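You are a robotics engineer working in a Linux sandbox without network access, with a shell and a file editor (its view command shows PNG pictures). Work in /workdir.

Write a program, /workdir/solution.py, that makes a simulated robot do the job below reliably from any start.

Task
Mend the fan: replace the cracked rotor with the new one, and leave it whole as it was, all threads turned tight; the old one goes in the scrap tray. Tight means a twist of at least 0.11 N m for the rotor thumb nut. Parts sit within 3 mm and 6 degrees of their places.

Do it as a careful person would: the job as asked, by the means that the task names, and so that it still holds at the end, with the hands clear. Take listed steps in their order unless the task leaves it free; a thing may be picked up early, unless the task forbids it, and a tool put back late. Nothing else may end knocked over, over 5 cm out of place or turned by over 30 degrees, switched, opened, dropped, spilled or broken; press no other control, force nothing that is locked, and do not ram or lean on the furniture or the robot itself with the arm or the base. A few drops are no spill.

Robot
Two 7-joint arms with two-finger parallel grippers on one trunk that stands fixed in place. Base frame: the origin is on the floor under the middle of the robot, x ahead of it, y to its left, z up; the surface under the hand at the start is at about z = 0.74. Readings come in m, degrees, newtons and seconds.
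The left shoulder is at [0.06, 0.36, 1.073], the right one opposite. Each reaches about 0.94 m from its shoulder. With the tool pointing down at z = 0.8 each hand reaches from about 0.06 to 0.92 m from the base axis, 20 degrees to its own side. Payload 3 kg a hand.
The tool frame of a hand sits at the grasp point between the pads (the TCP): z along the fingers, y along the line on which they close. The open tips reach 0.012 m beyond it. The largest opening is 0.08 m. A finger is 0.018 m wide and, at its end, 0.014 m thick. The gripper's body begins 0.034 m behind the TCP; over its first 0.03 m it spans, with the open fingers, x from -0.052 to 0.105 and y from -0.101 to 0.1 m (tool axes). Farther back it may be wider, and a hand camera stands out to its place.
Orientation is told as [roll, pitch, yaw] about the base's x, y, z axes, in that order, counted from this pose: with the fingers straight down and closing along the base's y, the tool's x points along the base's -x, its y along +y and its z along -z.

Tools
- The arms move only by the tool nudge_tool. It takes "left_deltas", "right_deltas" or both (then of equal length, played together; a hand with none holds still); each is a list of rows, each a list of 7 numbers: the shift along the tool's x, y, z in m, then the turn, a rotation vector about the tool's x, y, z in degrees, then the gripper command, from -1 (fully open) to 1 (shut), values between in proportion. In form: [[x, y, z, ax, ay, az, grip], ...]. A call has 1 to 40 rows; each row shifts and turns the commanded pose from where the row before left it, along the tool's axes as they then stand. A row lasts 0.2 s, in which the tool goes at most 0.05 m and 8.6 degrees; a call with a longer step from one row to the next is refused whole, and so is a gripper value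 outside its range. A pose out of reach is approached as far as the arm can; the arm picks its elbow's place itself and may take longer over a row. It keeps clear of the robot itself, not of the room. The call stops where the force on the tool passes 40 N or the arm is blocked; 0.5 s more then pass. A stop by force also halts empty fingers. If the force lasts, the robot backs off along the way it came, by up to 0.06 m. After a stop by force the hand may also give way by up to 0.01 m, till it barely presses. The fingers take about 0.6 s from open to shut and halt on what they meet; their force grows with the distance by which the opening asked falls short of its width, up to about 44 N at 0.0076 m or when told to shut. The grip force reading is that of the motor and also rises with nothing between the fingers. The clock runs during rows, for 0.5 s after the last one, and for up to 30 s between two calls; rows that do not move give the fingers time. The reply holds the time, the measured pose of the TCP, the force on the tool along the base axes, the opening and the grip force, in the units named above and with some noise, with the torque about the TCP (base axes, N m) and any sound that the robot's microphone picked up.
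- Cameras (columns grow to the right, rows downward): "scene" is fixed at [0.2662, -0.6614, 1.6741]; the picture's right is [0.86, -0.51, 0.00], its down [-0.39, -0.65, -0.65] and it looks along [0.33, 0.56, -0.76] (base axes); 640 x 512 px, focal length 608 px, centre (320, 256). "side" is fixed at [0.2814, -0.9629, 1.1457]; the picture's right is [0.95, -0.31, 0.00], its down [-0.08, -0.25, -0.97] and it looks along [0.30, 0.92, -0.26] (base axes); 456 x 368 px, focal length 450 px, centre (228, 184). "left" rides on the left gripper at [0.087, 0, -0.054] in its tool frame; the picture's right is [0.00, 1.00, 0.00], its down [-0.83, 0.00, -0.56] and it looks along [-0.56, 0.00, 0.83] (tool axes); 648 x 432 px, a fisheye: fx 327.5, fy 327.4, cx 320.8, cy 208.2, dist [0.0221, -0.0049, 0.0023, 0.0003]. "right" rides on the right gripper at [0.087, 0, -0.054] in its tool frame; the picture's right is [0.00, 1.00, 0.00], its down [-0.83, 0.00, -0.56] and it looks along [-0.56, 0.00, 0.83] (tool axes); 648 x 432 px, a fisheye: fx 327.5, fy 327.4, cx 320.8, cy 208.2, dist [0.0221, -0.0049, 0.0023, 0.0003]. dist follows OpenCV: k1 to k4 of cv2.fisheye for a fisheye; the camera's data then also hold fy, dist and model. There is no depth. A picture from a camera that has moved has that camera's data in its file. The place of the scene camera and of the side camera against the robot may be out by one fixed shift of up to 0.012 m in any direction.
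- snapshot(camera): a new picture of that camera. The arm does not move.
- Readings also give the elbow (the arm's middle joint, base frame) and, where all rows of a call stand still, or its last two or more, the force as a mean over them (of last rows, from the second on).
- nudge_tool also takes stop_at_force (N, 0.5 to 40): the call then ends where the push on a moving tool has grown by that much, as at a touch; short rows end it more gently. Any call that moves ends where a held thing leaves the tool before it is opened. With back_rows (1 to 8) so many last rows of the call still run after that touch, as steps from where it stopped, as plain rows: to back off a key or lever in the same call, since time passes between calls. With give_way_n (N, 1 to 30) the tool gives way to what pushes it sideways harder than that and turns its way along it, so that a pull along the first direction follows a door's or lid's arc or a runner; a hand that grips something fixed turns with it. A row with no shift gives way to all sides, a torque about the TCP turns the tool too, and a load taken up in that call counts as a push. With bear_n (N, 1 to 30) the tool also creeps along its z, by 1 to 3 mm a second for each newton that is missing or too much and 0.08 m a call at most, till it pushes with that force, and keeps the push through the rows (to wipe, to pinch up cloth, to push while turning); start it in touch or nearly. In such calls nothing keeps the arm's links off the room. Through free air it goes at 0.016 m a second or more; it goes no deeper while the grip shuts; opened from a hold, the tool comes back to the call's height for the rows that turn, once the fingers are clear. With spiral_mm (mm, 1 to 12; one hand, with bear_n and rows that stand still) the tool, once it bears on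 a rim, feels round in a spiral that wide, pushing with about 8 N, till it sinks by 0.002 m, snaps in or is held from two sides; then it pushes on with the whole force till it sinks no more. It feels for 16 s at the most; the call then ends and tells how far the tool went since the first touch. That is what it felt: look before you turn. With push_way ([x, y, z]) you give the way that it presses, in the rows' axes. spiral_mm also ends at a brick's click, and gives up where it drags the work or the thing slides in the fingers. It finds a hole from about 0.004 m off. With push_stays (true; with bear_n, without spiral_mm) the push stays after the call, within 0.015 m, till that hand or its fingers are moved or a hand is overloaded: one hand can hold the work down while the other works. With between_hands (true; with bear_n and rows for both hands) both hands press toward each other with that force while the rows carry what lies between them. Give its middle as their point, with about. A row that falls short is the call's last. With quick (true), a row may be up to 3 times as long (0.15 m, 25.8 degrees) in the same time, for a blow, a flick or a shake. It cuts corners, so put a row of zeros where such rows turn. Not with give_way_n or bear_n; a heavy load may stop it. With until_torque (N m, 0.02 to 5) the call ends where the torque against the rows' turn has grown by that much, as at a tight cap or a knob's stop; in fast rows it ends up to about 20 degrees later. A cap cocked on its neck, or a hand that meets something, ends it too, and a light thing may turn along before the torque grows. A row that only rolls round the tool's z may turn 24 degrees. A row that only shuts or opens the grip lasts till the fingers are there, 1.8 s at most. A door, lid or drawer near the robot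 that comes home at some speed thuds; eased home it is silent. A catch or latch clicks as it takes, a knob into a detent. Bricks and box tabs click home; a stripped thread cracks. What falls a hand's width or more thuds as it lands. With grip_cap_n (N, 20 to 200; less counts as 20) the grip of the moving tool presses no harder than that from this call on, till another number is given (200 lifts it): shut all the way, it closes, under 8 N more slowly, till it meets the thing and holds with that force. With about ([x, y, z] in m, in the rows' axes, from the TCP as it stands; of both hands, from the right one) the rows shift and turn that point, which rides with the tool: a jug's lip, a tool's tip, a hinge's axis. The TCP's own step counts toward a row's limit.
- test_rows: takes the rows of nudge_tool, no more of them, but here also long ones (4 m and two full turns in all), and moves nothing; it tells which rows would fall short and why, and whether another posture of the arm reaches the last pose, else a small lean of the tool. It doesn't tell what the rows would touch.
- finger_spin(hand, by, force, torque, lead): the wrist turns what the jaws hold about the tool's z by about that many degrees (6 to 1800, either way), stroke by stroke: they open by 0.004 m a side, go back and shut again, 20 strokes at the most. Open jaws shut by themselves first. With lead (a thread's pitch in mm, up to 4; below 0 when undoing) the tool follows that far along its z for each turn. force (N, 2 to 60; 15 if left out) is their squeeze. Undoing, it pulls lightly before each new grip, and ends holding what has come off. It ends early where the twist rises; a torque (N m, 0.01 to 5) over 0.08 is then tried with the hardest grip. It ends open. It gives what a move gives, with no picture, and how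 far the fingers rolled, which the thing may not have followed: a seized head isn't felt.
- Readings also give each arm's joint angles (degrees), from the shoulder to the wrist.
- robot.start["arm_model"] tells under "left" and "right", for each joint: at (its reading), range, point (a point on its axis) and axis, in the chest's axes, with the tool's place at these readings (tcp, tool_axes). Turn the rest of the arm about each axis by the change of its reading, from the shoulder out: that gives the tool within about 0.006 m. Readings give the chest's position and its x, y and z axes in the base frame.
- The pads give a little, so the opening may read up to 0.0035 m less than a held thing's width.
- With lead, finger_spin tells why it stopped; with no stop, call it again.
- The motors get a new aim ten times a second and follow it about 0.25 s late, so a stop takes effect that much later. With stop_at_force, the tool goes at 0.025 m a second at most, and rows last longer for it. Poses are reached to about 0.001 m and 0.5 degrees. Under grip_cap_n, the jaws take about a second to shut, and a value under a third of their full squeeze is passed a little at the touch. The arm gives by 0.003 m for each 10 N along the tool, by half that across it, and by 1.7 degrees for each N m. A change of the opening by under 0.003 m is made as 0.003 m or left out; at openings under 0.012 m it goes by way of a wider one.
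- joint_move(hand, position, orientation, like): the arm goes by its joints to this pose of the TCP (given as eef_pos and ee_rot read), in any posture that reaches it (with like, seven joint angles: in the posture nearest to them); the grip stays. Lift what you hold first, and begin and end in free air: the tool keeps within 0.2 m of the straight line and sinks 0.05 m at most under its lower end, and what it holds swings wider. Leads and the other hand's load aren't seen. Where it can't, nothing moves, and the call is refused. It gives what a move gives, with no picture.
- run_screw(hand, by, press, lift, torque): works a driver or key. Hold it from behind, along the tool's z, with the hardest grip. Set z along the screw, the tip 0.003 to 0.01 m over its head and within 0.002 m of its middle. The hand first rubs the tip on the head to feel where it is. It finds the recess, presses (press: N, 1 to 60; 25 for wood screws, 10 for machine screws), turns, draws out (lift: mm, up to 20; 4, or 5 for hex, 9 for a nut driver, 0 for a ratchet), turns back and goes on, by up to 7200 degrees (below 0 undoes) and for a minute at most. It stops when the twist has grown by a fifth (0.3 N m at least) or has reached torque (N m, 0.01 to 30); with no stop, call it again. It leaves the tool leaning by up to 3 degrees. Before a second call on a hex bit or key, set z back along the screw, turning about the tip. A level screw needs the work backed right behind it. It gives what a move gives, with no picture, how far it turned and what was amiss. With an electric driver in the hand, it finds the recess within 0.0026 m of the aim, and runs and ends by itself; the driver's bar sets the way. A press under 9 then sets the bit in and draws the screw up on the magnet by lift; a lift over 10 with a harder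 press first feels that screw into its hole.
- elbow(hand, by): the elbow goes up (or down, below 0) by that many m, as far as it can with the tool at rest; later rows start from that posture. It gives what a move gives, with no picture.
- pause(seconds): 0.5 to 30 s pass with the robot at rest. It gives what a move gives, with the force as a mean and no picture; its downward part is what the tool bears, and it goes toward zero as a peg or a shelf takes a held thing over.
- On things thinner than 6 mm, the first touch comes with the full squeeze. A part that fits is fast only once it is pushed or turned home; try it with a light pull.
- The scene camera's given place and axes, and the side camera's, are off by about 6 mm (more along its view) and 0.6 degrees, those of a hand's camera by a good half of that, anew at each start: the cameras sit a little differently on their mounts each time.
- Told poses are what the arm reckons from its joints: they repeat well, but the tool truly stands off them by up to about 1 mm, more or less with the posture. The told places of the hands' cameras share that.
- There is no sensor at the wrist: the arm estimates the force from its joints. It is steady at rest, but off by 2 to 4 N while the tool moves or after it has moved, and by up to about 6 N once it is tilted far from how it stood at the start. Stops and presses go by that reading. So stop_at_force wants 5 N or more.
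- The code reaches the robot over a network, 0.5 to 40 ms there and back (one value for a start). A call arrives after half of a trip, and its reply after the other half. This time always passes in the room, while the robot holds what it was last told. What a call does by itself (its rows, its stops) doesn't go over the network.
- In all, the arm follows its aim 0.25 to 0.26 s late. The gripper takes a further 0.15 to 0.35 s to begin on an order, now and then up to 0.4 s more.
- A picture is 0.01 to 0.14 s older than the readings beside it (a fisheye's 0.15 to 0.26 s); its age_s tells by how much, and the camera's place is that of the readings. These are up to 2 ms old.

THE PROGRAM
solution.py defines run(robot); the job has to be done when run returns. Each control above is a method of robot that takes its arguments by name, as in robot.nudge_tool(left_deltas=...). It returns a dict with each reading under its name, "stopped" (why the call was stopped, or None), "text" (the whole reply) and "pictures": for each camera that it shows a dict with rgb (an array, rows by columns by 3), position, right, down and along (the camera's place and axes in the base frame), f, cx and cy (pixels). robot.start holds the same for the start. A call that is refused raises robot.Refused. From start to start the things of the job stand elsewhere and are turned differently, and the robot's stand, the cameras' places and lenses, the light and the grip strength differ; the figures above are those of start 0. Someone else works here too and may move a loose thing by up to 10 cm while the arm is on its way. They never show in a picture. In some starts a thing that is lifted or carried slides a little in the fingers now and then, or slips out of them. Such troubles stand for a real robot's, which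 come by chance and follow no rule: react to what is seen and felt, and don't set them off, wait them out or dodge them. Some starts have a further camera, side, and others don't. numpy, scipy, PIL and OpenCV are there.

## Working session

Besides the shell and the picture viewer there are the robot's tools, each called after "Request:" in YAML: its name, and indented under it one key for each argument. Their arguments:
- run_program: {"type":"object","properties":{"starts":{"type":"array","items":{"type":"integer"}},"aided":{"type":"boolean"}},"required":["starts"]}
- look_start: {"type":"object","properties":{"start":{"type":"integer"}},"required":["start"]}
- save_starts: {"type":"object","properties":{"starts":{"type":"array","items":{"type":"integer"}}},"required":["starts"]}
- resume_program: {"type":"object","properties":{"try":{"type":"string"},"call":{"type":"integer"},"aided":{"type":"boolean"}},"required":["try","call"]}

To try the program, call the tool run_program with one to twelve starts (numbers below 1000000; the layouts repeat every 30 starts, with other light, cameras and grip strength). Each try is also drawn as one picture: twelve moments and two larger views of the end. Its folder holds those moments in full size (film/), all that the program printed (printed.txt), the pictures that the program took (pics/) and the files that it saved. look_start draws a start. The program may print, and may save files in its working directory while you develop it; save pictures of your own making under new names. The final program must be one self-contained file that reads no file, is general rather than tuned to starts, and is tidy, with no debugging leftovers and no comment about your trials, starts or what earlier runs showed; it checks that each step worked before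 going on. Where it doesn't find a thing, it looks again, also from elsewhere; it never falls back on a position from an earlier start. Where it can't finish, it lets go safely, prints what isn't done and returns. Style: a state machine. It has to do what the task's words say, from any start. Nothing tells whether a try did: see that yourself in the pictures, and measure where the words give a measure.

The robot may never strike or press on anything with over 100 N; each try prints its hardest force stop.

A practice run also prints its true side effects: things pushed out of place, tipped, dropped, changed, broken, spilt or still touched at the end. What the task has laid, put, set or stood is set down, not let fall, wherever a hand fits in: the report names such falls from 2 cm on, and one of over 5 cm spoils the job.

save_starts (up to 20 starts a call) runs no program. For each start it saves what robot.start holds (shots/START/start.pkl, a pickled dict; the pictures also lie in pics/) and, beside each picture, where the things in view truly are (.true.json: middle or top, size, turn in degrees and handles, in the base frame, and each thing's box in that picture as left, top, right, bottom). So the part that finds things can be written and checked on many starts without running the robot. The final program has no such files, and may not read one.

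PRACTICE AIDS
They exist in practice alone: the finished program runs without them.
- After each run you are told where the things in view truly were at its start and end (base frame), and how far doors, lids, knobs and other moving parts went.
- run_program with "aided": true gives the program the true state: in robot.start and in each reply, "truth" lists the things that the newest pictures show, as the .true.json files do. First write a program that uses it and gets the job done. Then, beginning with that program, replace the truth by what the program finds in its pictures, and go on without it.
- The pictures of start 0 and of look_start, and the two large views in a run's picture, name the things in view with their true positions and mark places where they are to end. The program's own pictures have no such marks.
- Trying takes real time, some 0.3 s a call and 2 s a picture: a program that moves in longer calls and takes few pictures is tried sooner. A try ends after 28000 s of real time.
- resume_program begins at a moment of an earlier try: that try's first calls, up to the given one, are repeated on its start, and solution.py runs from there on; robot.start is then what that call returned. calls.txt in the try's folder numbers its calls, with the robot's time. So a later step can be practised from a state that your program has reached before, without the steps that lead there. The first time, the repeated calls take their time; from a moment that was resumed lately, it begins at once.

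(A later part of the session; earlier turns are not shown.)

```bash
cd /workdir && cat src/p0_head.py src/p1_see.py src/p2_parts.py
```

```text
"""Mends the table fan.

A state machine takes the fan apart (clips, guard, thumb nut, cracked rotor), lays the cracked rotor in the
scrap tray and builds the fan up again with the new one. Every place comes from the hands' cameras: the
outlines of the parts are fitted to the edges in their pictures. Units are m, degrees and newtons.
"""
import copy
import itertools
import math
import re
from collections import Counter
from contextlib import suppress
from dataclasses import dataclass, field, replace
from enum import Enum
from functools import partial

import cv2
import numpy as np
from scipy.spatial.transform import Rotation

TABLE = 0.74
# ---------------------------------------------------------------- geometry

def turn(degrees, axis="z"):
    return Rotation.from_euler(axis, degrees, degrees=True).as_matrix()


def wrap(degrees, period=360.0):
    return (degrees + period / 2) % period - period / 2


def unit(v):
    return v / np.maximum(np.linalg.norm(v, axis=-1, keepdims=True), 1e-12)


def gap(a, b):
    """Distance between two places, seen from above."""
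    return math.hypot(a[0] - b[0], a[1] - b[1])


def circle(radius, z=0.0, count=48):
    a = np.linspace(0, 2 * np.pi, count, endpoint=False)
    return np.column_stack([radius * np.cos(a), radius * np.sin(a), np.full(count, z)])


class Pose:
    """Place and axes of a thing or a tool."""

    def __init__(self, p, R=None):
        self.p = np.array(p, float)
        self.R = np.eye(3) if R is None else R

    def __mul__(self, other):
        return Pose(self.p + self.R @ other.p, self.R @ other.R)

    def inverse(self):
        return Pose(-self.R.T @ self.p, self.R.T)

    def place(self, points):
        return self.p + np.asarray(points) @ self.R.T

    def at_height(self, z):
        return Pose([self.p[0], self.p[1], z], self.R)

    def raised(self, by):
        return self.at_height(self.p[2] + by)

    def stepped(self, step, axes):
        """This pose after a shift and a turn (m, radians) along some axes."""
        return Pose(self.p + axes @ step[:3], Rotation.from_rotvec(axes @ step[3:]).as_matrix() @ self.R)

    @property
    def yaw(self):
        return math.degrees(math.atan2(-self.R[0, 1], self.R[1, 1]))

    @property
    def heading(self):
        """The way toward which it tilts."""
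        return math.degrees(math.atan2(self.R[1, 2], self.R[0, 2]))

    @property
    def tilt(self):
        return math.degrees(math.acos(np.clip(self.R[2, 2], -1, 1)))


def upright(xy, z, yaw=0.0):
    return Pose([xy[0], xy[1], z], turn(yaw))


def leaning(place, yaw, lean):
    return Pose(place, turn(yaw) @ turn(lean, "y"))


def lean_of(pose):
    """How far a pose tilts toward x."""
    return math.degrees(math.atan2(pose.R[0, 2], pose.R[2, 2]))


# ---------------------------------------------------------------- shapes
# A shape is a list of pieces. A piece has a colour and gives its outline as seen from an eye:
# closed loops of points, each with +1 if the piece lies inside the loop and -1 if outside.

def spread(corners, count):
    loop = np.vstack([corners, corners[:1]])
    run = np.r_[0, np.cumsum(np.linalg.norm(np.diff(loop, axis=0), axis=1))]
    at = (np.arange(count) + 0.5) * run[-1] / count
    return np.column_stack([np.interp(at, run, axis) for axis in loop.T])


class Solid:
    """A convex piece, given by points on its skin."""

    def __init__(self, colour, points, count=60):
        self.colour, self.points, self.count = colour, np.array(points, float), count

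    def outline(self, eye):
        rays = self.points - eye
        axes = np.linalg.svd(rays.mean(0)[None])[2]
        flat = rays @ axes[1:].T / np.abs(rays @ axes[0])[:, None]
        hull = cv2.convexHull(flat.astype(np.float32), returnPoints=False)[:, 0]
        return [(spread(self.points[hull], self.count), 1)]


class Sheet:
    """A thin piece, given by the corners of its rim."""

    def __init__(self, colour, corners, count=60):
        self.colour, self.points = colour, spread(np.array(corners, float), count)

    def outline(self, eye):
        return [(self.points, 1)]


class Hoop:
    """A level ring of round wire."""

    def __init__(self, colour, radius, z, wire, count=110):
        self.colour, self.points, self.wire = colour, circle(radius, z, count), wire

    def outline(self, eye):
        along = np.roll(self.points, -1, 0) - np.roll(self.points, 1, 0)
        side = unit(np.cross(along, self.points - eye))
        side *= self.wire * np.sign(np.sum(side[:, :2] * self.points[:, :2]))
        return [(self.points + side, 1), (self.points - side, -1)]


def drum(colour, radius, low, high, round_top=0.0, round_foot=0.0, count=60):
    """An upright cylinder with rounded edges."""
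    rings = []
    for a in np.linspace(0, np.pi / 2, 5):
        rings.append(circle(radius - round_top * (1 - np.cos(a)), high - round_top * (1 - np.sin(a))))
        rings.append(circle(radius - round_foot * (1 - np.cos(a)), low + round_foot * (1 - np.sin(a))))
    return Solid(colour, np.vstack(rings), count)


def placed(shape, pose):
    pieces = [copy.copy(piece) for piece in shape]
    for piece in pieces:
        piece.points = pose.place(piece.points)
    return pieces


# ---------------------------------------------------------------- pictures

# Colours as ranges of log(red / green), log(blue / green) and log(green), counted from the table top's.
COLOURS = {
    "red": ((0.40, 9), (-0.15, 9), (-9, 9)),
    "orange": ((0.13, 0.62), (-9, 0.10), (-9, 9)),
    "green": ((-9, -0.42), (-9, 0.52), (-9, 9)),
    "blue": ((-9, -0.36), (0.50, 9), (-9, 9)),
    "pale": ((-0.42, -0.08), (0.16, 0.50), (-0.55, 9)),
    "grey": ((-0.42, -0.08), (0.16, 0.50), (-1.1, 9)),
    "tan": ((-0.15, 0.15), (-0.40, -0.08), (-9, 9)),
    "wood": ((-0.08, 0.08), (-0.08, 0.10), (-0.9, 9)),
}
EDGE_WEIGHT = 0.5


def sample(image, uv):
    flat = uv.reshape(len(uv), -1, 2).astype(np.float32)
    values = cv2.remap(image, flat[..., 0], flat[..., 1], cv2.INTER_LINEAR)
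    return values.reshape(uv.shape[:-1] + image.shape[2:])


class Camera:
    """What has been learnt of one camera: how it sits on its mount and how it shows the table top."""

    def __init__(self):
        self.mount = Pose([0, 0, 0])
        self.doubt = np.r_[[0.004] * 3, np.radians([0.4] * 3)]  # how far off that it may sit, along and about its axes
        self.wood = None


class View:
    """One fisheye picture with its lens and place."""

    def __init__(self, picture, camera):
        self.camera = camera
        self.told = Pose(picture["position"], Rotation.from_matrix(
            np.array([picture["right"], picture["down"], picture["along"]]).T).as_matrix())
        self.focal = np.array([picture["f"], picture["fy"]])
        self.centre = np.array([picture["cx"], picture["cy"]])
        self.dist = picture["dist"]
        self.rgb = cv2.GaussianBlur(np.asarray(picture["rgb"], np.float32), (0, 0), 0.7)
        self.size = np.array(self.rgb.shape[1::-1])
        red, green, blue = np.moveaxis(np.log(self.rgb + 6), -1, 0)
        self.tint = np.dstack([red - green, blue - green, green])
        self.masks = {}
        if camera.wood is None:
            camera.wood = self.table_tint()

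    @property
    def pose(self):
        return self.told * self.camera.mount

    def project(self, points):
        pose = self.pose
        q = (np.asarray(points) - pose.p) @ pose.R
        off = np.hypot(q[..., 0], q[..., 1]) + 1e-12
        angle = np.arctan2(off, q[..., 2])
        stretch = 1 + sum(k * angle ** (2 * i + 2) for i, k in enumerate(self.dist))
        return self.centre + self.focal * q[..., :2] * (angle * stretch / off)[..., None]

    def shows(self, uv, margin=2):
        return np.all((uv >= margin) & (uv < self.size - 1 - margin), axis=-1)

    def table_tint(self):
        """The commonest tint of the working surface in front of the robot."""
        x, y = np.mgrid[0.35:0.9:0.01, -0.6:0.6:0.01]
        uv = self.project(np.dstack([x, y, np.full_like(x, TABLE)])).reshape(-1, 2)
        tints = sample(self.tint, uv[self.shows(uv)])
        warmth = tints[:, 0] - tints[:, 1]
        tints = tints[warmth > np.percentile(warmth, 85) - 0.2]
        tint = np.median(tints, 0)
        return np.median(tints[np.linalg.norm(tints[:, :2] - tint[:2], axis=1) < 0.1], 0)

    def mask(self, colour):
        """How well each pixel fits a colour, from 0 to 1."""
        if colour not in self.masks:
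            low, high = np.array(COLOURS[colour], np.float32).T
            tint = self.tint - self.camera.wood.astype(np.float32)
            inside = np.minimum(tint - low, high - tint).min(-1)
            self.masks[colour] = np.clip(0.5 + inside / 0.08, 0, 1)
        return self.masks[colour]

    def share(self, colour, points):
        """How well the picture fits a colour at these places; nan where it doesn't show them."""
        uv = self.project(points)
        return np.where(self.shows(uv), sample(self.mask(colour), uv), np.nan)

    def edges(self, colour, uv, outward, reach):
        """How far out from each pixel, along its normal, the colour ends; nan where it doesn't."""
        t = np.arange(-reach - 2, reach + 2.01, 0.5)
        lines = uv[:, None] + t[:, None] * outward[:, None]
        fits, rgb = sample(self.mask(colour), lines), sample(self.rgb, lines)
        drop = fits[:, :-8] - fits[:, 8:]
        steep = np.linalg.norm(rgb[:, 2:] - rgb[:, :-2], axis=-1) / (np.linalg.norm(rgb, axis=-1).mean(1)[:, None] + 40)
        before, here, after = steep[:, 2:-4], steep[:, 3:-3], steep[:, 4:-2]
        t = t[4:-4]
        good = (drop > 0.4) & (here > 0.015) & (here >= before) & (here >= after) & self.shows(lines[:, 4:-4], 4)
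        score = np.where(good, drop * np.sqrt(here) * (1 - 0.5 * (t / reach) ** 2), 0)
        best = np.arange(len(uv)), score.argmax(1)
        peak = 0.25 * (before - after)[best] / np.minimum((before - 2 * here + after)[best], -1e-9)
        return np.where(score[best] > 0, t[best[1]] + peak, np.nan)

    def compare(self, shape, pose, reach):
        """Outline points of a shape, the pixels gained per metre that each moves, and how far off the edges lie."""
        eye = pose.inverse().place(self.pose.p)
        found = []
        for piece in shape:
            for loop, sign in piece.outline(eye):
                points = pose.place(loop)
                uv = self.project(points)
                along = np.roll(uv, -1, 0) - np.roll(uv, 1, 0)
                outward = unit(np.column_stack([along[:, 1], -along[:, 0]]))
                outward *= sign * np.sign(np.sum((uv - uv.mean(0)) * outward))
                gain = np.column_stack([np.sum((self.project(points + 1e-5 * axis) - uv) * outward, 1)
                                        for axis in np.eye(3)]) / 1e-5
                found.append((points, gain, self.edges(piece.colour, uv, outward, reach)))
        return [np.concatenate(column) for column in zip(*found)]


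def fit(shape, guess, views, shift, swing=(0, 0, 0), axes=np.eye(3), reach=12, learn=False):
    """Moves a shape till its outline lies on the edges in some views of one camera.

    shift (m) and swing (degrees) tell how far off the guess may be, along and about the axes.
    The camera's place on its mount is fitted too as far as it is in doubt, and kept if learn is set.
    Gives the pose and the share of the outline that lies on an edge.
    """
    camera = views[0].camera
    mount = camera.mount
    sigma = np.r_[shift, np.radians(swing), camera.doubt]
    state = np.zeros(12)
    pose, support = guess, 0.0
    for span in (reach, reach, max(reach // 2, 3), max(reach // 3, 3), 3, 2, 2):
        slopes, offs = [], []
        for view in views:
            points, gain, off = view.compare(shape, pose, span)
            lens = view.pose
            slopes.append(np.hstack([gain @ axes, np.cross(points - pose.p, gain) @ axes,
                                     -gain @ lens.R, -np.cross(points - lens.p, gain) @ lens.R]))
            offs.append(off)
        slope, off = np.vstack(slopes) * sigma, np.concatenate(offs)
        seen = np.isfinite(off)
        slope, off = slope[seen], off[seen]
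        step = np.zeros(12)
        for scale in (span / 2, span / 3, span / 5, span / 5):
            weight = EDGE_WEIGHT / (1 + ((off - slope @ step) / scale) ** 2) ** 2
            step = np.linalg.solve((slope.T * weight) @ slope + np.eye(12), (slope.T * weight) @ off - state)
        support = np.sum(np.abs(off - slope @ step) < 1.0) / len(seen)
        state += step
        pose = pose.stepped((step * sigma)[:6], axes)
        camera.mount = camera.mount.stepped((step * sigma)[6:], camera.mount.R)
    if not learn:
        camera.mount = mount
    return pose, support
# ---------------------------------------------------------------- the things of the job

PIN = 0.118  # from the fan's axis
RIM = TABLE + 0.143  # the level on which the guard lies, where the fan's own axes start
CAGE = RIM - 0.03  # the floor of the fan's open cage
SAFE = TABLE + 0.07  # nothing loose stands this high; below it the hands feel their way
TRAY_HALF, TRAY_FLOOR = 0.1, 0.004
PLAY = 0.022  # by which the open jaws are wider than a part


def in_cage(pose):
    return pose.p[2] > SAFE


@dataclass(eq=False)
class Part:
    """A thing of the job. Its own axes start in the middle of its foot."""

    name: str
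    shape: list
    blocks: list  # upright cylinders that hold it: x, y, radius, low, high
    period: float = 0.0  # the turn after which it looks the same; 0 if it is round
    least: float = 0.35  # the share of its outline that must show
    grasp: float = 0.0  # height of the TCP over its foot
    width: float = 0.0  # opening of the jaws that hold it
    seat: Pose = None  # its place on the fan
    entry: float = 0.0  # height over the seat at which it meets the shaft or pin
    seated: bool = True
    pose: Pose = None
    hand: object = None
    tried: list = field(default_factory=list)  # poses in which a hand has come for it since it was last held

    @property
    def radius(self):
        return max(math.hypot(x, y) + radius for x, y, radius, _, _ in self.blocks)

    @property
    def middle(self):
        return np.array([0, 0, max(high for *_, high in self.blocks) / 2])

    @property
    def caged(self):
        """Whether it lies loose in the fan's cage, where there is little room."""
        return in_cage(self.pose) and not self.seated

    @property
    def opening(self):
        """Of the jaws that come round it."""
        return self.width + (0.013 if self.caged else PLAY)

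    @property
    def handle(self):
        return np.array([0, 0, self.grasp - 0.01])

    def turned_toward(self, pose, yaw):
        """Of the poses that look the same as this one, that nearest to a yaw."""
        off = pose.yaw - yaw
        return pose * upright((0, 0), 0, (wrap(off, self.period) if self.period else 0) - off)

    def on_table(self, pose):
        """The nearest pose in which it rests on the table: upright, on its side or on its head."""
        tilt = 90 * round(pose.tilt / 90)
        middle = [*pose.place(self.middle)[:2], TABLE + (self.width / 2 if tilt == 90 else self.middle[2])]
        tip = turn(pose.heading) @ turn(tilt - pose.tilt, "y") @ turn(-pose.heading)
        return Pose(middle, tip @ pose.R) * Pose(-self.middle)


KNOB = [drum("green", 0.0217, 0.0395, 0.0575, 0.001, 0.003, count=80)]
BLADE = np.array([[7.8, -17.4, 6.3], [16.6, -30.7, 7.3], [41.7, -56.2, 8.1], [41.5, -66.2, 6.7],
                  [29.3, -76.9, 4.3], [15.5, -80.9, 2.3], [0, -82.4, 0]]) / 1000


def tab(side, low, high):
    return Solid("pale", [[x, side * y, z] for x in (-0.012, 0.012) for y in (0.103, 0.13) for z in (low, high)], 70)


def make_fan():
    shape = [Hoop("pale", 0.1, -0.0025, 0.003), tab(1, -0.0045, 0), tab(-1, -0.0045, 0)]
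    foot = [(0, 0, 0.076, -0.143, -0.133), (0, 0, 0.045, -0.143, -0.025), (0, 0, 0.011, -0.025, 0.024)]
    wall = [(x, y, 0.009, low, high) for radius, low, high in ((0.097, -0.03, -0.016), (0.104, -0.016, 0.001))
            for x, y, _ in circle(radius)]
    cage = [(0, 0, 0.09, -0.04, -0.033), *wall]
    pins = [(0, PIN, 0.017, -0.005, 0.016), (0, -PIN, 0.017, -0.005, 0.016)]
    return Part("fan", shape, foot + cage + pins, period=180, least=0.15, seated=False)


def make_guard():
    shape = [Hoop("pale", 0.1, 0.0043, 0.003), tab(1, 0, 0.004), tab(-1, 0, 0.004)] + KNOB
    blocks = [(0, 0, 0.104, 0, 0.045), (0, 0, 0.022, 0, 0.058), (0, PIN, 0.017, 0, 0.004), (0, -PIN, 0.017, 0, 0.004)]
    return Part("guard", shape, blocks, period=180, least=0.25, grasp=0.059, width=0.042,
                seat=Pose([0, 0, 0]), entry=0.016)


def make_clip(hand):
    return Part(f"{hand.name} clip", [drum("red", 0.00873, 0, 0.02, 0.0024, 0.0011)], [(0, 0, 0.012, 0, 0.02)],
                grasp=0.016, width=0.017, seat=upright((0, hand.side * PIN), 0.004, -90 * hand.side), entry=0.012,
                hand=hand)


def make_nut():
    return Part("thumb nut", [drum("orange", 0.0142, 0, 0.0195, 0.003)], [(0, 0, 0.015, 0, 0.02)],
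                grasp=0.016, width=0.027, seat=Pose([0, 0, 0.0115]), entry=0.0115)


def make_rotor(name, colour, seated):
    blade = [Sheet(colour, np.vstack([BLADE, BLADE[-2::-1] * [-1, 1, -1]]) + [0, 0, 0.012])]
    shape = [drum(colour, 0.0192, 0, 0.034)]
    for yaw in (0, 120, 240):
        shape += placed(blade, upright((0, 0), 0, yaw))
    return Part(name, shape, [(0, 0, 0.083, 0, 0.021), (0, 0, 0.02, 0, 0.034)], period=120, least=0.2,
                grasp=0.0355, width=0.037, seat=Pose([0, 0, -0.023]), entry=0.046, seated=seated)


def make_tray():
    corners = np.array([[1, 1, 0], [-1, 1, 0], [-1, -1, 0], [1, -1, 0]])
    skin = [circle(0.0185, z) + corner * (half - 0.0185) for half, z in ((TRAY_HALF - 0.004, 0), (TRAY_HALF, 0.02))
            for corner in corners]
    wall = [(x, y, 0.006, 0, 0.022) for x, y, _ in spread(corners * (TRAY_HALF - 0.004), 48)]
    return Part("scrap tray", [Solid("grey", np.vstack(skin), 120)], wall + [(0, 0, TRAY_HALF, 0, 0)],
                period=90, least=0.15, seated=False)


# ---------------------------------------------------------------- finding things

GRAIN = 0.0025  # cell of the plan views in which things are looked for


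def disc(radius):
    return cv2.getStructuringElement(cv2.MORPH_ELLIPSE, (2 * radius + 1, 2 * radius + 1))


def stencil(pieces, radius):
    """A filter that answers to the plan view of these pieces."""
    half = round(radius / GRAIN) + 8
    ink = np.zeros((2 * half + 1, 2 * half + 1), np.float32)
    for piece in pieces:
        for loop, sign in piece.outline([0, 0, 10]):
            cv2.fillPoly(ink, [np.round(loop[:, 1::-1] / GRAIN + half).astype(np.int32)], float(sign > 0))
    halo = cv2.dilate(ink, disc(6)) - cv2.dilate(ink, disc(2))
    return ink / ink.sum() - halo / halo.sum()


def sightings(view, part, around, within):
    """Rough poses, the likeliest first, at which a picture may show a part standing about a pose."""
    span = np.arange(-within - part.radius, within + part.radius, GRAIN)
    x, y = np.meshgrid(span, span, indexing="ij")
    places = np.dstack([x, y, 0 * x]) + around.p
    yaws = around.yaw + (np.arange(-part.period / 2, part.period / 2, 4) if part.period else np.zeros(1))
    colours = {piece.colour for piece in part.shape}
    scores = np.zeros((len(yaws),) + x.shape, np.float32)
    for colour in colours:
        pieces = [piece for piece in part.shape if piece.colour == colour]
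        level = np.mean([piece.points[:, 2].mean() for piece in pieces])
        plan = np.nan_to_num(view.share(colour, places + [0, 0, level])).astype(np.float32)
        kernel = stencil(pieces, part.radius)
        for score, yaw in zip(scores, yaws):
            turned = cv2.warpAffine(kernel, cv2.getRotationMatrix2D((len(kernel) // 2,) * 2, yaw, 1), kernel.shape)
            score += cv2.filter2D(plan, -1, turned, borderType=cv2.BORDER_CONSTANT) / len(colours)
    score = scores.max(0) * (np.hypot(x, y) < within)
    poses = []
    while score.max() > 0.2 and len(poses) < 5:
        cell = np.unravel_index(score.argmax(), score.shape)
        poses.append(Pose(places[cell], turn(yaws[scores[:, cell[0], cell[1]].argmax()])))
        score[np.hypot(x - x[cell], y - y[cell]) < 0.03] = 0
    return poses


def likeness(part, views, places, turns):
    """How well pictures fit a part's colours, with its handle at many places and the part turned in as many ways."""
    score = 1.0
    for colour in {piece.colour for piece in part.shape}:
        pieces = [piece.points[::len(piece.points) // 37 + 1] for piece in part.shape if piece.colour == colour]
        skin, out = np.vstack(pieces) - part.handle, np.vstack([unit(points - points.mean(0)) for points in pieces])
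        inside, outside = (places[:, None] + (skin + by * out) @ turns.inv().as_matrix() for by in (-0.0015, 0.005))
        shares = [np.nan_to_num(view.share(colour, inside) - 0.7 * view.share(colour, outside)) for view in views]
        score *= np.maximum(np.mean(shares, (0, 2)), 0)
    return score


def hunches(part, views, around, may_be, count=10000, brood=2000):
    """Rough poses at which pictures may show a part that lies anyhow about a place: the fittest of a random search.

    Colour alone doesn't tell the axis of a round part, so that is given in many directions.
    """
    random = np.random.default_rng(0)
    span = 0.13 + part.radius / 2
    places = around.at_height(TABLE).p + random.uniform((-span, -span, 0), (span, span, 0.21), (count, 3))
    tilts = Rotation.from_rotvec(random.normal(0, (0.5, 0.5, 0) if part.period else 2, (count, 3)))
    turns = tilts * Rotation.from_euler("z", random.uniform(0, 2 * np.pi, (count, 1)))
    fittest = np.argsort(-likeness(part, views, places, turns) * may_be(places))
    for lines in [100] * 10 + [40] * 10 + [10] * 6:
        parents, firsts = np.repeat(fittest[:lines], brood // lines), np.arange(0, brood, brood // lines)
        change = random.normal(size=(brood, 6)) * 10 ** random.uniform(-1.2, 0, (brood, 6))
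        change[firsts] = 0
        places = places[parents] + 0.012 * change[:, :3]
        turns = turns[parents] * Rotation.from_rotvec(0.8 * change[:, 3:])
        scores = likeness(part, views, places, turns) * may_be(places)
        fittest = firsts + scores.reshape(lines, -1).argmax(1)
        fittest = fittest[np.argsort(-scores[fittest])]
    poses = [Pose(place, axes) * Pose(-part.handle) for place, axes in zip(places[fittest], turns[fittest].as_matrix())]
    if part.period:
        return poses
    leans = [(yaw, lean) for lean, step in ((0, 360), (30, 60), (60, 36), (90, 30)) for yaw in range(0, 360, step)]
    return [leaning(pose.place(part.middle), *lean) * Pose(-part.middle)
            for pose, lean in zip(itertools.cycle(poses), leans)]


def best(fits):
    return max(fits, key=lambda found: found[1], default=(None, 0.0))


def fit_resting(shape, guess, views):
    """Fits a shape that can only have slid or turned on what it rests on."""
    return fit(shape, guess, views, (0.008, 0.008, 0), (0, 0, 8))


def fit_held(part, tool, held, view):
    """Fits a part that may have slid down or twisted between the fingers."""
    yaws, swing = (range(-16, 17, 4), (1, 2, 5)) if part.period else ([0], (0, 0, 0))
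    starts = [tool * upright((0, 0), -drop, yaw) * held for drop in (0, 0.005) for yaw in yaws]
    return best(fit(part.shape, start, [view], (0.0004, 0.0004, 0.004), swing, tool.R) for start in starts)


def shows_bore(view, part, end):
    """Whether the end of a round part that lies at this pose shows a dark hole."""
    hole, rim = (sample(view.rgb, view.project(end.place(circle(radius, count=12)))).sum(1)
                 for radius in (0.0012, part.width / 2 - 0.002))
    return np.median(hole) < 0.65 * np.median(rim)


def right_way_up(part, pose, views):
    """Turns the pose of a round part end for end if its foot is not the end with the bore."""
    flip = Pose(2 * part.middle, turn(180, "y"))
    ends = [(view, end) for view in views for end in (pose, pose * flip)]
    view, foot = max(ends, key=lambda seen: unit(seen[1].p - seen[0].pose.p) @ seen[1].R[:, 2])
    return foot if shows_bore(view, part, foot) else foot * flip


def fit_fallen(part, guess, views):
    """Fits a part that may lie in any way, and rests it on the table if it lies that low."""
    for _ in range(2):
        guess, support = fit(part.shape, guess, views, (0.004, 0.004, 0.004), (10, 10, 10))
        guess = guess if part.period else right_way_up(part, guess, views)
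    rested = part.on_table(guess)
    over = guess.place(part.middle)[2] - rested.place(part.middle)[2]
    if -0.008 < over < 0.0025 and (not part.period or guess.tilt < 2):
        return fit_resting(part.shape, rested, views)[0], support
    return guess, support * (over > 0)
```

```bash
cd /workdir && cat src/p3_hand.py src/p4_bench.py src/p6_job.py
```

```text
# ---------------------------------------------------------------- arms

WRIST = 0.207  # from the TCP up to the wrist
NEAREST, FARTHEST = 0.31, 0.8  # reach of the wrist from the shoulder
STIFFNESS = 3300  # N/m along the tool
BODY = np.array([[x, y, 0.034] for x in np.linspace(-0.105, 0.052, 16) for y in np.linspace(-0.1, 0.1, 19)]
                + [[x, y, z] for x in np.linspace(-0.105, 0.052, 8) for y in np.linspace(-0.1, 0.1, 9)
                   for z in np.linspace(0.058, 0.154, 5) if x < -0.1 or x > 0.05 or abs(y) > 0.09])


class Trouble(Exception):
    """A step did not go as it should."""


class Hand:
    """One arm. Its poses are those of the TCP, with z up the hand and x pointing away from its camera."""

    TOOL = np.diag([-1.0, 1.0, -1.0])

    def __init__(self, robot, name, readings):
        self.robot, self.name, self.readings = robot, name, readings
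        self.side = 1 if name == "left" else -1
        model = robot.start["arm_model"][name]
        self.shoulder = np.add(robot.start["chest position"], model["point"][0])
        self.roll_range = model["range"][6]
        self.posture = list(self.reading("joint angles"))
        self.camera = Camera()
        self.opening = 0.08  # what the next rows ask of the jaws
        self.load = self.held = None  # the part that it carries, and that part's pose in the hand
        self.sounds = set()

    def reading(self, key):
        return self.readings[f"{self.name}_{key}"]

    @property
    def pose(self):
        return Pose(self.reading("eef_pos"), turn(self.reading("ee_rot"), "xyz"))

    @property
    def width(self):
        return self.reading("gripper_width")

    @property
    def push(self):
        return self.reading("wrist_force")[2]

    @property
    def lost_load(self):
        return self.load is not None and self.width < 0.012

    @property
    def holds_fan(self):
        return not self.opening and not self.load

    @property
    def twisted(self):
        """Whether the upper arm or the forearm has rolled so far that joints will soon be at their ends."""
        joints = self.reading("joint angles")
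        return max(abs(joints[2]), abs(joints[4])) > 80

    def hull(self, opening=None):
        """Points on the gripper and on what it carries, or on the empty gripper with this opening."""
        half = (opening or self.opening or self.width) / 2
        fingers = [[x, side * (half + out), z] for x in (-0.009, 0.009) for side in (1, -1)
                   for out, z in ((0, -0.012), (0.014, -0.012), (0.018, -0.002), (0.022, 0.008), (0.027, 0.02))]
        load = [self.held.place(piece.points[::6]) for piece in self.load.shape] if self.load and not opening else []
        return np.vstack([BODY, fingers, *load])

    def depth(self, pose, opening=None):
        """How far the lowest point of that hull lies under the TCP at a pose."""
        return -(self.hull(opening) @ pose.R[2]).min()

    def forearm(self, pose):
        """Points along the middle of the wrist and of the lower forearm, with the hand at a pose."""
        wrist = pose.place([0, 0, WRIST])
        back = unit((self.shoulder - wrist) * [1, 1, 0])
        return wrist + np.outer([0, 0.05, 0.1, 0.16, 0.22], back) + np.outer([0, 0, 0, 0.04, 0.09], [0, 0, 1])

    def bearing(self, place):
        return math.degrees(math.atan2(place[1] - self.shoulder[1], place[0] - self.shoulder[0]))

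    def roll(self, pose, near=None):
        """About what the last joint reads at a pose."""
        near = np.mean(self.roll_range) if near is None else near
        return near + wrap(self.side * (pose.yaw - self.bearing(pose.p)) - near)

    def reaches(self, pose):
        return (NEAREST < np.linalg.norm(pose.place([0, 0, WRIST]) - self.shoulder) < FARTHEST
                and self.roll_range[0] + 20 < self.roll(pose) < self.roll_range[1] - 20)

    def way(self, start, goal, step=0.03):
        """Poses along the straight way from one to another; the wrist rolls round the side that it can."""
        now = self.roll(start, self.reading("joint angles")[6])
        spin = self.side * (self.roll(goal) - now) + wrap(self.bearing(goal.p) - self.bearing(start.p))
        if abs(wrap(spin)) < 15:
            spin = wrap(spin)
        lean = Rotation.from_matrix(start.R.T @ turn(-spin) @ goal.R).as_rotvec(degrees=True)
        count = math.ceil(max(1, np.linalg.norm(goal.p - start.p) / step, (abs(spin) + np.linalg.norm(lean)) / 8))
        return [Pose(start.p + share * (goal.p - start.p),
                     turn(share * spin) @ start.R @ Rotation.from_rotvec(share * lean, degrees=True).as_matrix())
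                for share in np.linspace(0, 1, count + 1)]

    def rows(self, poses):
        steps = [a.inverse() * b for a, b in zip(poses, poses[1:])]
        return [[*(self.TOOL @ step.p).tolist(),
                 *(self.TOOL @ Rotation.from_matrix(step.R).as_rotvec(degrees=True)).tolist(),
                 1 - 2 * self.opening / 0.08] for step in steps]

    def rest(self, count):
        return self.rows([Pose([0, 0, 0])] * (count + 1))

    def call(self, control, **arguments):
        try:
            reply = getattr(self.robot, control)(**arguments)
        except self.robot.Refused as refusal:
            raise Trouble(f"{control} was refused: {refusal}") from refusal
        self.readings.update(reply)
        for sounds in re.findall(r"heard: (.*)", reply["text"]):
            self.sounds.update(re.findall(r"\w+", sounds))
        return reply

    def can_go(self, hover, pose):
        """Asks the robot whether the arm gets to a pose by way of another over it."""
        rows = self.rows(self.way(self.pose, hover.raised(0.05), 0.1)[:-1:2] + [hover.raised(0.05), hover, pose])
        return "fall short" not in self.call("test_rows", **{f"{self.name}_deltas": rows})["text"]

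    def play(self, rows, **options):
        """Plays rows and tells whether one of the options ended them; any other stop is trouble."""
        for first in range(0, len(rows), 40):
            reply = self.call("nudge_tool", **{f"{self.name}_deltas": rows[first:first + 40]}, **options)
            stop = reply["stopped"] or ""
            if self.lost_load or "left the tool" in stop:
                raise Trouble(f"the {self.name} hand has lost its hold")
            if "out of reach" in reply["text"]:
                raise Trouble(f"the {self.name} hand fell short")
            if stop and (not options or "its limit" in stop):
                raise Trouble(f"the {self.name} hand was stopped: {stop}")
            if stop:
                return True
        return False

    def move(self, goal, step=0.03):
        self.play(self.rows(self.way(self.pose, goal, step)))

    def rise(self, by, step=0.015):
        self.move(self.pose.raised(by), step)

    def misses(self, goal, shift=0.0006, swing=0.4):
        miss = self.pose.inverse() * goal
        return np.linalg.norm(miss.p) > shift or miss.tilt > swing or abs(miss.yaw) > swing

    def settle(self, goal):
        """Moves to a pose nearby and takes out what the arm misses it by."""
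        for _ in range(3):
            if self.misses(goal):
                self.move(goal, 0.01)

    def feel(self, goal):
        """Moves slowly toward a pose and tells whether it met something on the way."""
        return self.play(self.rows(self.way(self.pose, goal, 0.004)), stop_at_force=6)

    def wriggle(self):
        """Turns the load clockwise under a light push, so that its bore finds the shaft."""
        self.play(self.rows(self.way(self.pose, self.pose * upright((0, 0), 0, -80))) + self.rest(4), bear_n=8)
        self.ease()

    def raise_elbow(self):
        """Brings back an elbow that has swung aside, where it could meet the other arm or the things."""
        out = unit((self.pose.place([0, 0, WRIST]) - self.shoulder)[:2])
        elbow = self.reading("elbow") - self.shoulder
        if abs(out[0] * elbow[1] - out[1] * elbow[0]) > 0.09:
            self.call("elbow", hand=self.name, by=0.3)

    def untwist(self, place):
        """Goes up as far as it can, and on by its joints to a place in free air and its first posture."""
        with suppress(Trouble):
            self.move(self.pose.at_height(place[2]))
        self.call("joint_move", hand=self.name, position=place.tolist(), orientation=[0, 0, 0], like=self.posture)

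    def jaws(self, opening):
        self.opening = opening
        self.play(self.rest(1))

    def take(self, part):
        """Notes that the shut jaws carry a part from now on."""
        self.load, self.held = part, self.pose.inverse() * part.pose
        if part.period:
            self.held = part.turned_toward(self.held, 0)
        elif abs(self.held.R[1, 2]) < 0.4:
            lean = 0 if self.held.tilt < 10 else lean_of(self.held)
            self.held = leaning(self.held.place(part.middle), 0, lean) * Pose(-part.middle)
        part.seated, part.tried = False, []

    def ease(self):
        """Takes off the push that the arm still bears down with."""
        self.play(self.rest(2))
        for _ in range(4):
            if self.push > 6:
                self.rise((self.push - 2) / STIFFNESS, 0.004)

    def let_go(self):
        self.ease()
        if self.load:
            self.load.pose = self.pose * self.held
        self.load = None
        self.jaws(min(self.width + PLAY, 0.08))

    def look(self):
        self.play(self.rest(2))
        return View(self.call("snapshot", camera=self.name)["pictures"][self.name], self.camera)
# ---------------------------------------------------------------- the table

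TALL = TABLE + 0.27  # how high a thing that isn't known may stand
CELL = 0.01
X, Y = np.mgrid[0.1:1.3:CELL, -0.9:0.9:CELL]


def distance(cells):
    """How far each of these cells lies from the nearest that isn't one of them."""
    return CELL * cv2.distanceTransform(cells.astype(np.uint8), cv2.DIST_L2, 5)


class Bench:
    """What is known of the table: how far it reaches, where it is bare, and which things stand on it."""

    def __init__(self, things):
        self.things = things
        self.seen = np.zeros(X.shape, np.uint8)
        self.inland = np.zeros(X.shape)  # each cell's distance from the table's edge
        self.clear = np.zeros(X.shape)  # its distance from what isn't known; below 0 inside that

    def learn(self, view):
        bare = np.nan_to_num(view.share("wood", np.dstack([X, Y, np.full_like(X, TABLE)]))) > 0.5
        self.note(cv2.morphologyEx(bare.astype(np.uint8), cv2.MORPH_OPEN, disc(1)))

    def account_for(self, thing):
        """Counts the patch that a thing hides as seen."""
        self.note(np.hypot(X - thing.pose.p[0], Y - thing.pose.p[1]) < thing.radius + 0.02)

    def note(self, patch):
        self.seen |= patch
        known = cv2.morphologyEx(self.seen, cv2.MORPH_CLOSE, disc(3))
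        rims, _ = cv2.findContours(cv2.morphologyEx(known, cv2.MORPH_OPEN, disc(3)), cv2.RETR_EXTERNAL,
                                   cv2.CHAIN_APPROX_SIMPLE)
        if rims:
            top = cv2.fillConvexPoly(0 * known, cv2.convexHull(max(rims, key=cv2.contourArea)), 1)
            widths = known.sum(1)
            known |= X < X[widths > widths.max() / 2].min() + 0.04
            self.inland, self.clear = distance(top), distance(known) - distance(1 - known)

    @staticmethod
    def cell(places):
        index = np.round((np.asarray(places)[..., :2] - [X[0, 0], Y[0, 0]]) / CELL).astype(int)
        return tuple(np.moveaxis(np.clip(index, 0, np.array(X.shape) - 1), -1, 0))

    def blocks(self, without):
        """The cylinders of all things: x, y and z of the middle, radius and half the height."""
        return np.array([[*thing.pose.place([x, y, (low + high) / 2]), radius, (high - low) / 2]
                         for thing in self.things if thing.pose and thing not in without
                         for x, y, radius, low, high in thing.blocks]).reshape(-1, 5).T

    def bears(self, place):
        return self.inland[self.cell(place)] > 0

    def clearance(self, points, without, girth=0.0, rising=False):
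        """How near balls round these points come, as they are or rising from there, to a thing.

        What isn't known may as well be air, so it counts for less.
        """
        x, y, z, radius, half = self.blocks(without)
        beside = np.hypot(points[:, :1] - x, points[:, 1:2] - y) - radius
        over = (points[:, 2:] - z if rising else np.abs(points[:, 2:] - z)) - half
        unknown = np.maximum(self.clear[self.cell(points)] - CELL, points[:, 2] - TALL).min() - girth
        return min(np.maximum(beside, over).min(initial=1) - girth, max(unknown, unknown / 8))

    def room(self, without):
        """How much bare table there is round each cell."""
        x, y, _, radius, _ = self.blocks(without)
        beside = np.hypot(X[..., None] - x, Y[..., None] - y) - radius
        return np.min([self.inland, self.clear, beside.min(-1)], 0)
# ---------------------------------------------------------------- the state machine

class State(Enum):
    SURVEY = "look the table over"
    PULL_CLIPS = "pull the clips off"
    LIFT_GUARD = "lift the guard off"
    UNDO_NUT = "undo the thumb nut"
    SCRAP_ROTOR = "lay the cracked rotor in the scrap tray"
    FIT_ROTOR = "put the new rotor on"
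    FIT_NUT = "screw the thumb nut on"
    TIGHTEN_NUT = "tighten the thumb nut"
    FIT_GUARD = "put the guard on"
    FIT_CLIPS = "push the clips on"
    CHECK = "check the work"
    RECOVER = "put things in order"
    FINISH = "take the hands away"


TRIES = 5  # of one step


class Job(Fitter):
    """Has one method for each state. Each checks its work, and raises Trouble if that isn't right."""

    def __init__(self, robot):
        super().__init__(robot)
        self.todo = [state for state in State if state not in (State.RECOVER, State.FINISH)]
        self.snapped = []  # clips that are home again
        self.in_work = []  # the parts whose places are in doubt if there is trouble

    def run(self):
        state, failures = State.SURVEY, Counter()
        while state is not State.FINISH:
            try:
                getattr(self, state.name.lower())()
                if state in self.todo:
                    self.todo.remove(state)
                self.in_work = []
                state = self.todo[0] if self.todo else State.FINISH
            except Trouble as trouble:
                print(f"Trouble trying to {state.value}: {trouble}.")
                failures[self.todo[0]] += 1
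                state = State.RECOVER if failures[self.todo[0]] < TRIES else State.FINISH
        self.finish()

    def survey(self):
        self.find_fan()
        views = list(self.tour(self.hands[::-1], stops=2))
        for hand in self.hands:
            self.calibrate(hand)
        for thing in (self.new, self.tray):
            thing.pose, _ = best(found for view in views for found in self.anywhere(view, thing))
            thing.hand = self.hands[0]
            if not thing.pose:
                self.locate(thing)
            thing.hand = min(self.hands, key=lambda hand: gap(hand.shoulder, thing.pose.p))
            self.bench.account_for(thing)
        self.old.hand = self.tray.hand
        self.guard.hand = self.nut.hand = self.other(self.tray.hand)

    def remove(self, part):
        if part.seated:
            self.in_work = [part]
            self.take_off(part)
            self.put_aside(part.hand)
            self.let_go_of_fan(self.other(part.hand))

    def pull_clips(self):
        for clip in self.clips:
            self.remove(clip)

    def lift_guard(self):
        self.remove(self.guard)

    def undo_nut(self):
        self.remove(self.nut)

    def scrap_rotor(self):
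        hand, tray = self.old.hand, self.tray
        self.locate(tray)
        self.in_work = [self.old]
        self.take(self.old)
        for _ in range(3):
            before = tray.pose
            tray.pose = self.nearby(self.look(hand, upright(before.p, TABLE + 0.22)), tray, before) or before
            if tray.pose is not before and gap(tray.pose.p, before.p) < 0.01:
                break
        else:
            raise Trouble("the scrap tray can't be measured")
        self.travel(hand, self.hover(hand, upright(tray.pose.p, TABLE + self.old.grasp)))
        self.regard(hand)
        if not self.set_down(hand, TABLE + TRAY_FLOOR) or not self.rotor_is_scrapped():
            raise Trouble("the cracked rotor doesn't lie in the tray")

    def rotor_is_scrapped(self):
        self.locate(self.tray)
        floor = upright(self.tray.pose.p, TABLE + TRAY_FLOOR, self.old.pose.yaw)
        pose = self.nearby(self.look(self.tray.hand), self.old, floor)
        self.old.pose = pose or self.old.pose
        return pose is not None and np.abs(self.tray.pose.inverse().place(pose.p)[:2]).max() < 0.03

    def fit_rotor(self):
        hand = self.new.hand
        self.in_work = [self.new]
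        self.take(self.new)
        self.offer(hand)
        self.leave_on_fan(hand)
        self.check_seat(self.look(hand), self.new)

    def fit_nut(self):
        hand = self.nut.hand
        self.in_work = [self.nut]
        self.take(self.nut)
        self.offer(hand, rest=0.0075)
        height = self.nut.entry
        for _ in range(7):
            stopped = "rose to the torque" in self.spin_nut(hand, 720, torque=0.16)
            before, height = height, self.centre_on_nut(hand)
            if stopped and height < 0.002:
                return
            if height > before - 0.0003 and height > 0.002:
                break
        raise Trouble("the thumb nut doesn't run down its thread")

    def tighten_nut(self):
        """Turns the nut on till it drags the whole fan round on the table, which takes more twist than is asked."""
        hand = self.nut.hand
        if gap(hand.pose.p, self.nut.pose.p) > 0.005 or hand.pose.p[2] > self.nut.pose.p[2] + 0.03:
            self.see_fan(hand)
            if not self.straddle(hand, self.nut, self.nut.pose.raised(self.nut.grasp)):
                raise Trouble("the thumb nut can't be gripped")
        for _ in range(4):
            self.centre_on_nut(hand)
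            start = self.nut.pose.raised(self.nut.grasp)
            hand.settle(start * upright((0, 0), 0, 16))
            hand.jaws(0)
            self.fan_stays(self.look(hand))
            yaw = self.fan.pose.yaw
            for _ in range(10):
                hand.move(hand.pose * upright((0, 0), 0, -4))
                if self.fan_stays(self.look(hand)) and wrap(yaw - self.fan.pose.yaw) > 1:
                    self.withdraw(hand)
                    return
            hand.let_go()
        raise Trouble("the thumb nut doesn't get tight")

    def fit_guard(self):
        hand = self.guard.hand
        self.in_work = [self.guard]
        self.take(self.guard)
        self.offer(hand)
        self.leave_on_fan(hand)
        self.check_seat(self.look(hand), self.guard)

    def fit_clips(self):
        for clip in self.clips:
            if clip not in self.snapped:
                self.fit_clip(clip, clip.hand, self.other(clip.hand))
                self.snapped.append(clip)

    def fit_clip(self, clip, hand, holder):
        self.in_work = [clip]
        self.take(clip)
        self.travel(hand, self.beside_pin(clip))
        if holder.opening:
            self.steady(holder)
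        hand.sounds.clear()
        self.offer(hand)
        for _ in range(24):
            if "snap" not in hand.sounds and hand.push < 36:
                hand.rise(-0.0015)
        self.leave_on_fan(hand)
        view = self.look(hand)
        hand.move(self.beside_pin(clip))
        self.withdraw(holder)
        if "snap" not in hand.sounds:
            raise Trouble(f"the {clip.name} hasn't snapped home")
        self.check_seat(view, clip)

    def check_seat(self, view, part):
        seat = self.fan.pose * part.seat
        guess, swing = (part.pose, (1, 1, 5)) if part.period else (seat, (0, 0, 0))
        pose, support = fit(part.shape, guess, [view], (0.001, 0.001, 0.002), swing)
        if support < part.least or not self.sits(part, pose):
            raise Trouble(f"the {part.name} doesn't sit right")
        part.pose = pose if part is self.new else seat

    def check(self):
        view = self.see_fan(self.guard.hand)
        self.check_seat(view, self.guard)
        for clip in self.clips:
            try:
                self.check_seat(view, clip)
            except Trouble:
                self.in_work = [clip]
                self.snapped.remove(clip)
                self.todo.insert(0, State.FIT_CLIPS)
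                raise
        if not self.rotor_is_scrapped():
            self.todo.insert(0, State.SCRAP_ROTOR)
            raise Trouble("the cracked rotor is no longer in the tray")

    def back_off(self, hand):
        """Takes a load straight up off the fan, and a clip out beside it."""
        if hand.lost_load:
            level = RIM if gap(hand.pose.p, self.fan.pose.p) < self.fan.radius + hand.load.radius else TABLE
            hand.load.pose = upright(hand.pose.p, level, (hand.pose * hand.held).yaw)
            if hand.load not in self.in_work:
                self.in_work.insert(0, hand.load)
            hand.load = None
            hand.jaws(0.05)
        elif hand.load and gap(hand.pose.p, self.fan.pose.p) < self.fan.radius:
            self.lift_clear(hand)
            if hand.load in self.clips:
                hand.move(self.beside_pin(hand.load))

    def let_go_of_fan(self, hand):
        if hand.holds_fan:
            self.withdraw(hand)

    def unload(self, hand):
        if hand.lost_load:
            self.back_off(hand)
        elif hand.load:
            self.put_aside(hand)

    def ways_to_free_hands(self):
        return [partial(step, hand) for step in (self.back_off, self.let_go_of_fan, self.unload) for hand in self.hands]

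    def recover(self):
        """Empties the hands, finds the parts that were in work, and stands up those that have fallen."""
        self.hands[0].call("pause", seconds=0.5)
        for step in self.ways_to_free_hands():
            step()
        for hand in self.hands:
            if hand.pose.p[2] < RIM + 0.07:
                hand.rise(0.05)
        for part in self.in_work:
            self.make_ready(part)
        if State.FIT_ROTOR not in self.todo and not self.new.seated:
            self.todo.insert(0, State.FIT_ROTOR)

    def retire(self, hand):
        """Parks a hand; a load for which no place was found is first stood on whatever lies under it."""
        if hand.load:
            hand.feel(hand.pose.at_height(TABLE))
            self.withdraw(hand)
        self.park(hand)

    def finish(self):
        for step in self.ways_to_free_hands() + [partial(self.retire, hand) for hand in self.hands]:
            try:
                step()
            except Trouble as trouble:
                print(f"Trouble trying to {State.FINISH.value}: {trouble}.")
        if self.todo:
            print("Not done: " + "; ".join(state.value for state in self.todo) + ".")
        else:
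            print("The fan is mended.")


def run(robot):
    Job(robot).run()
```

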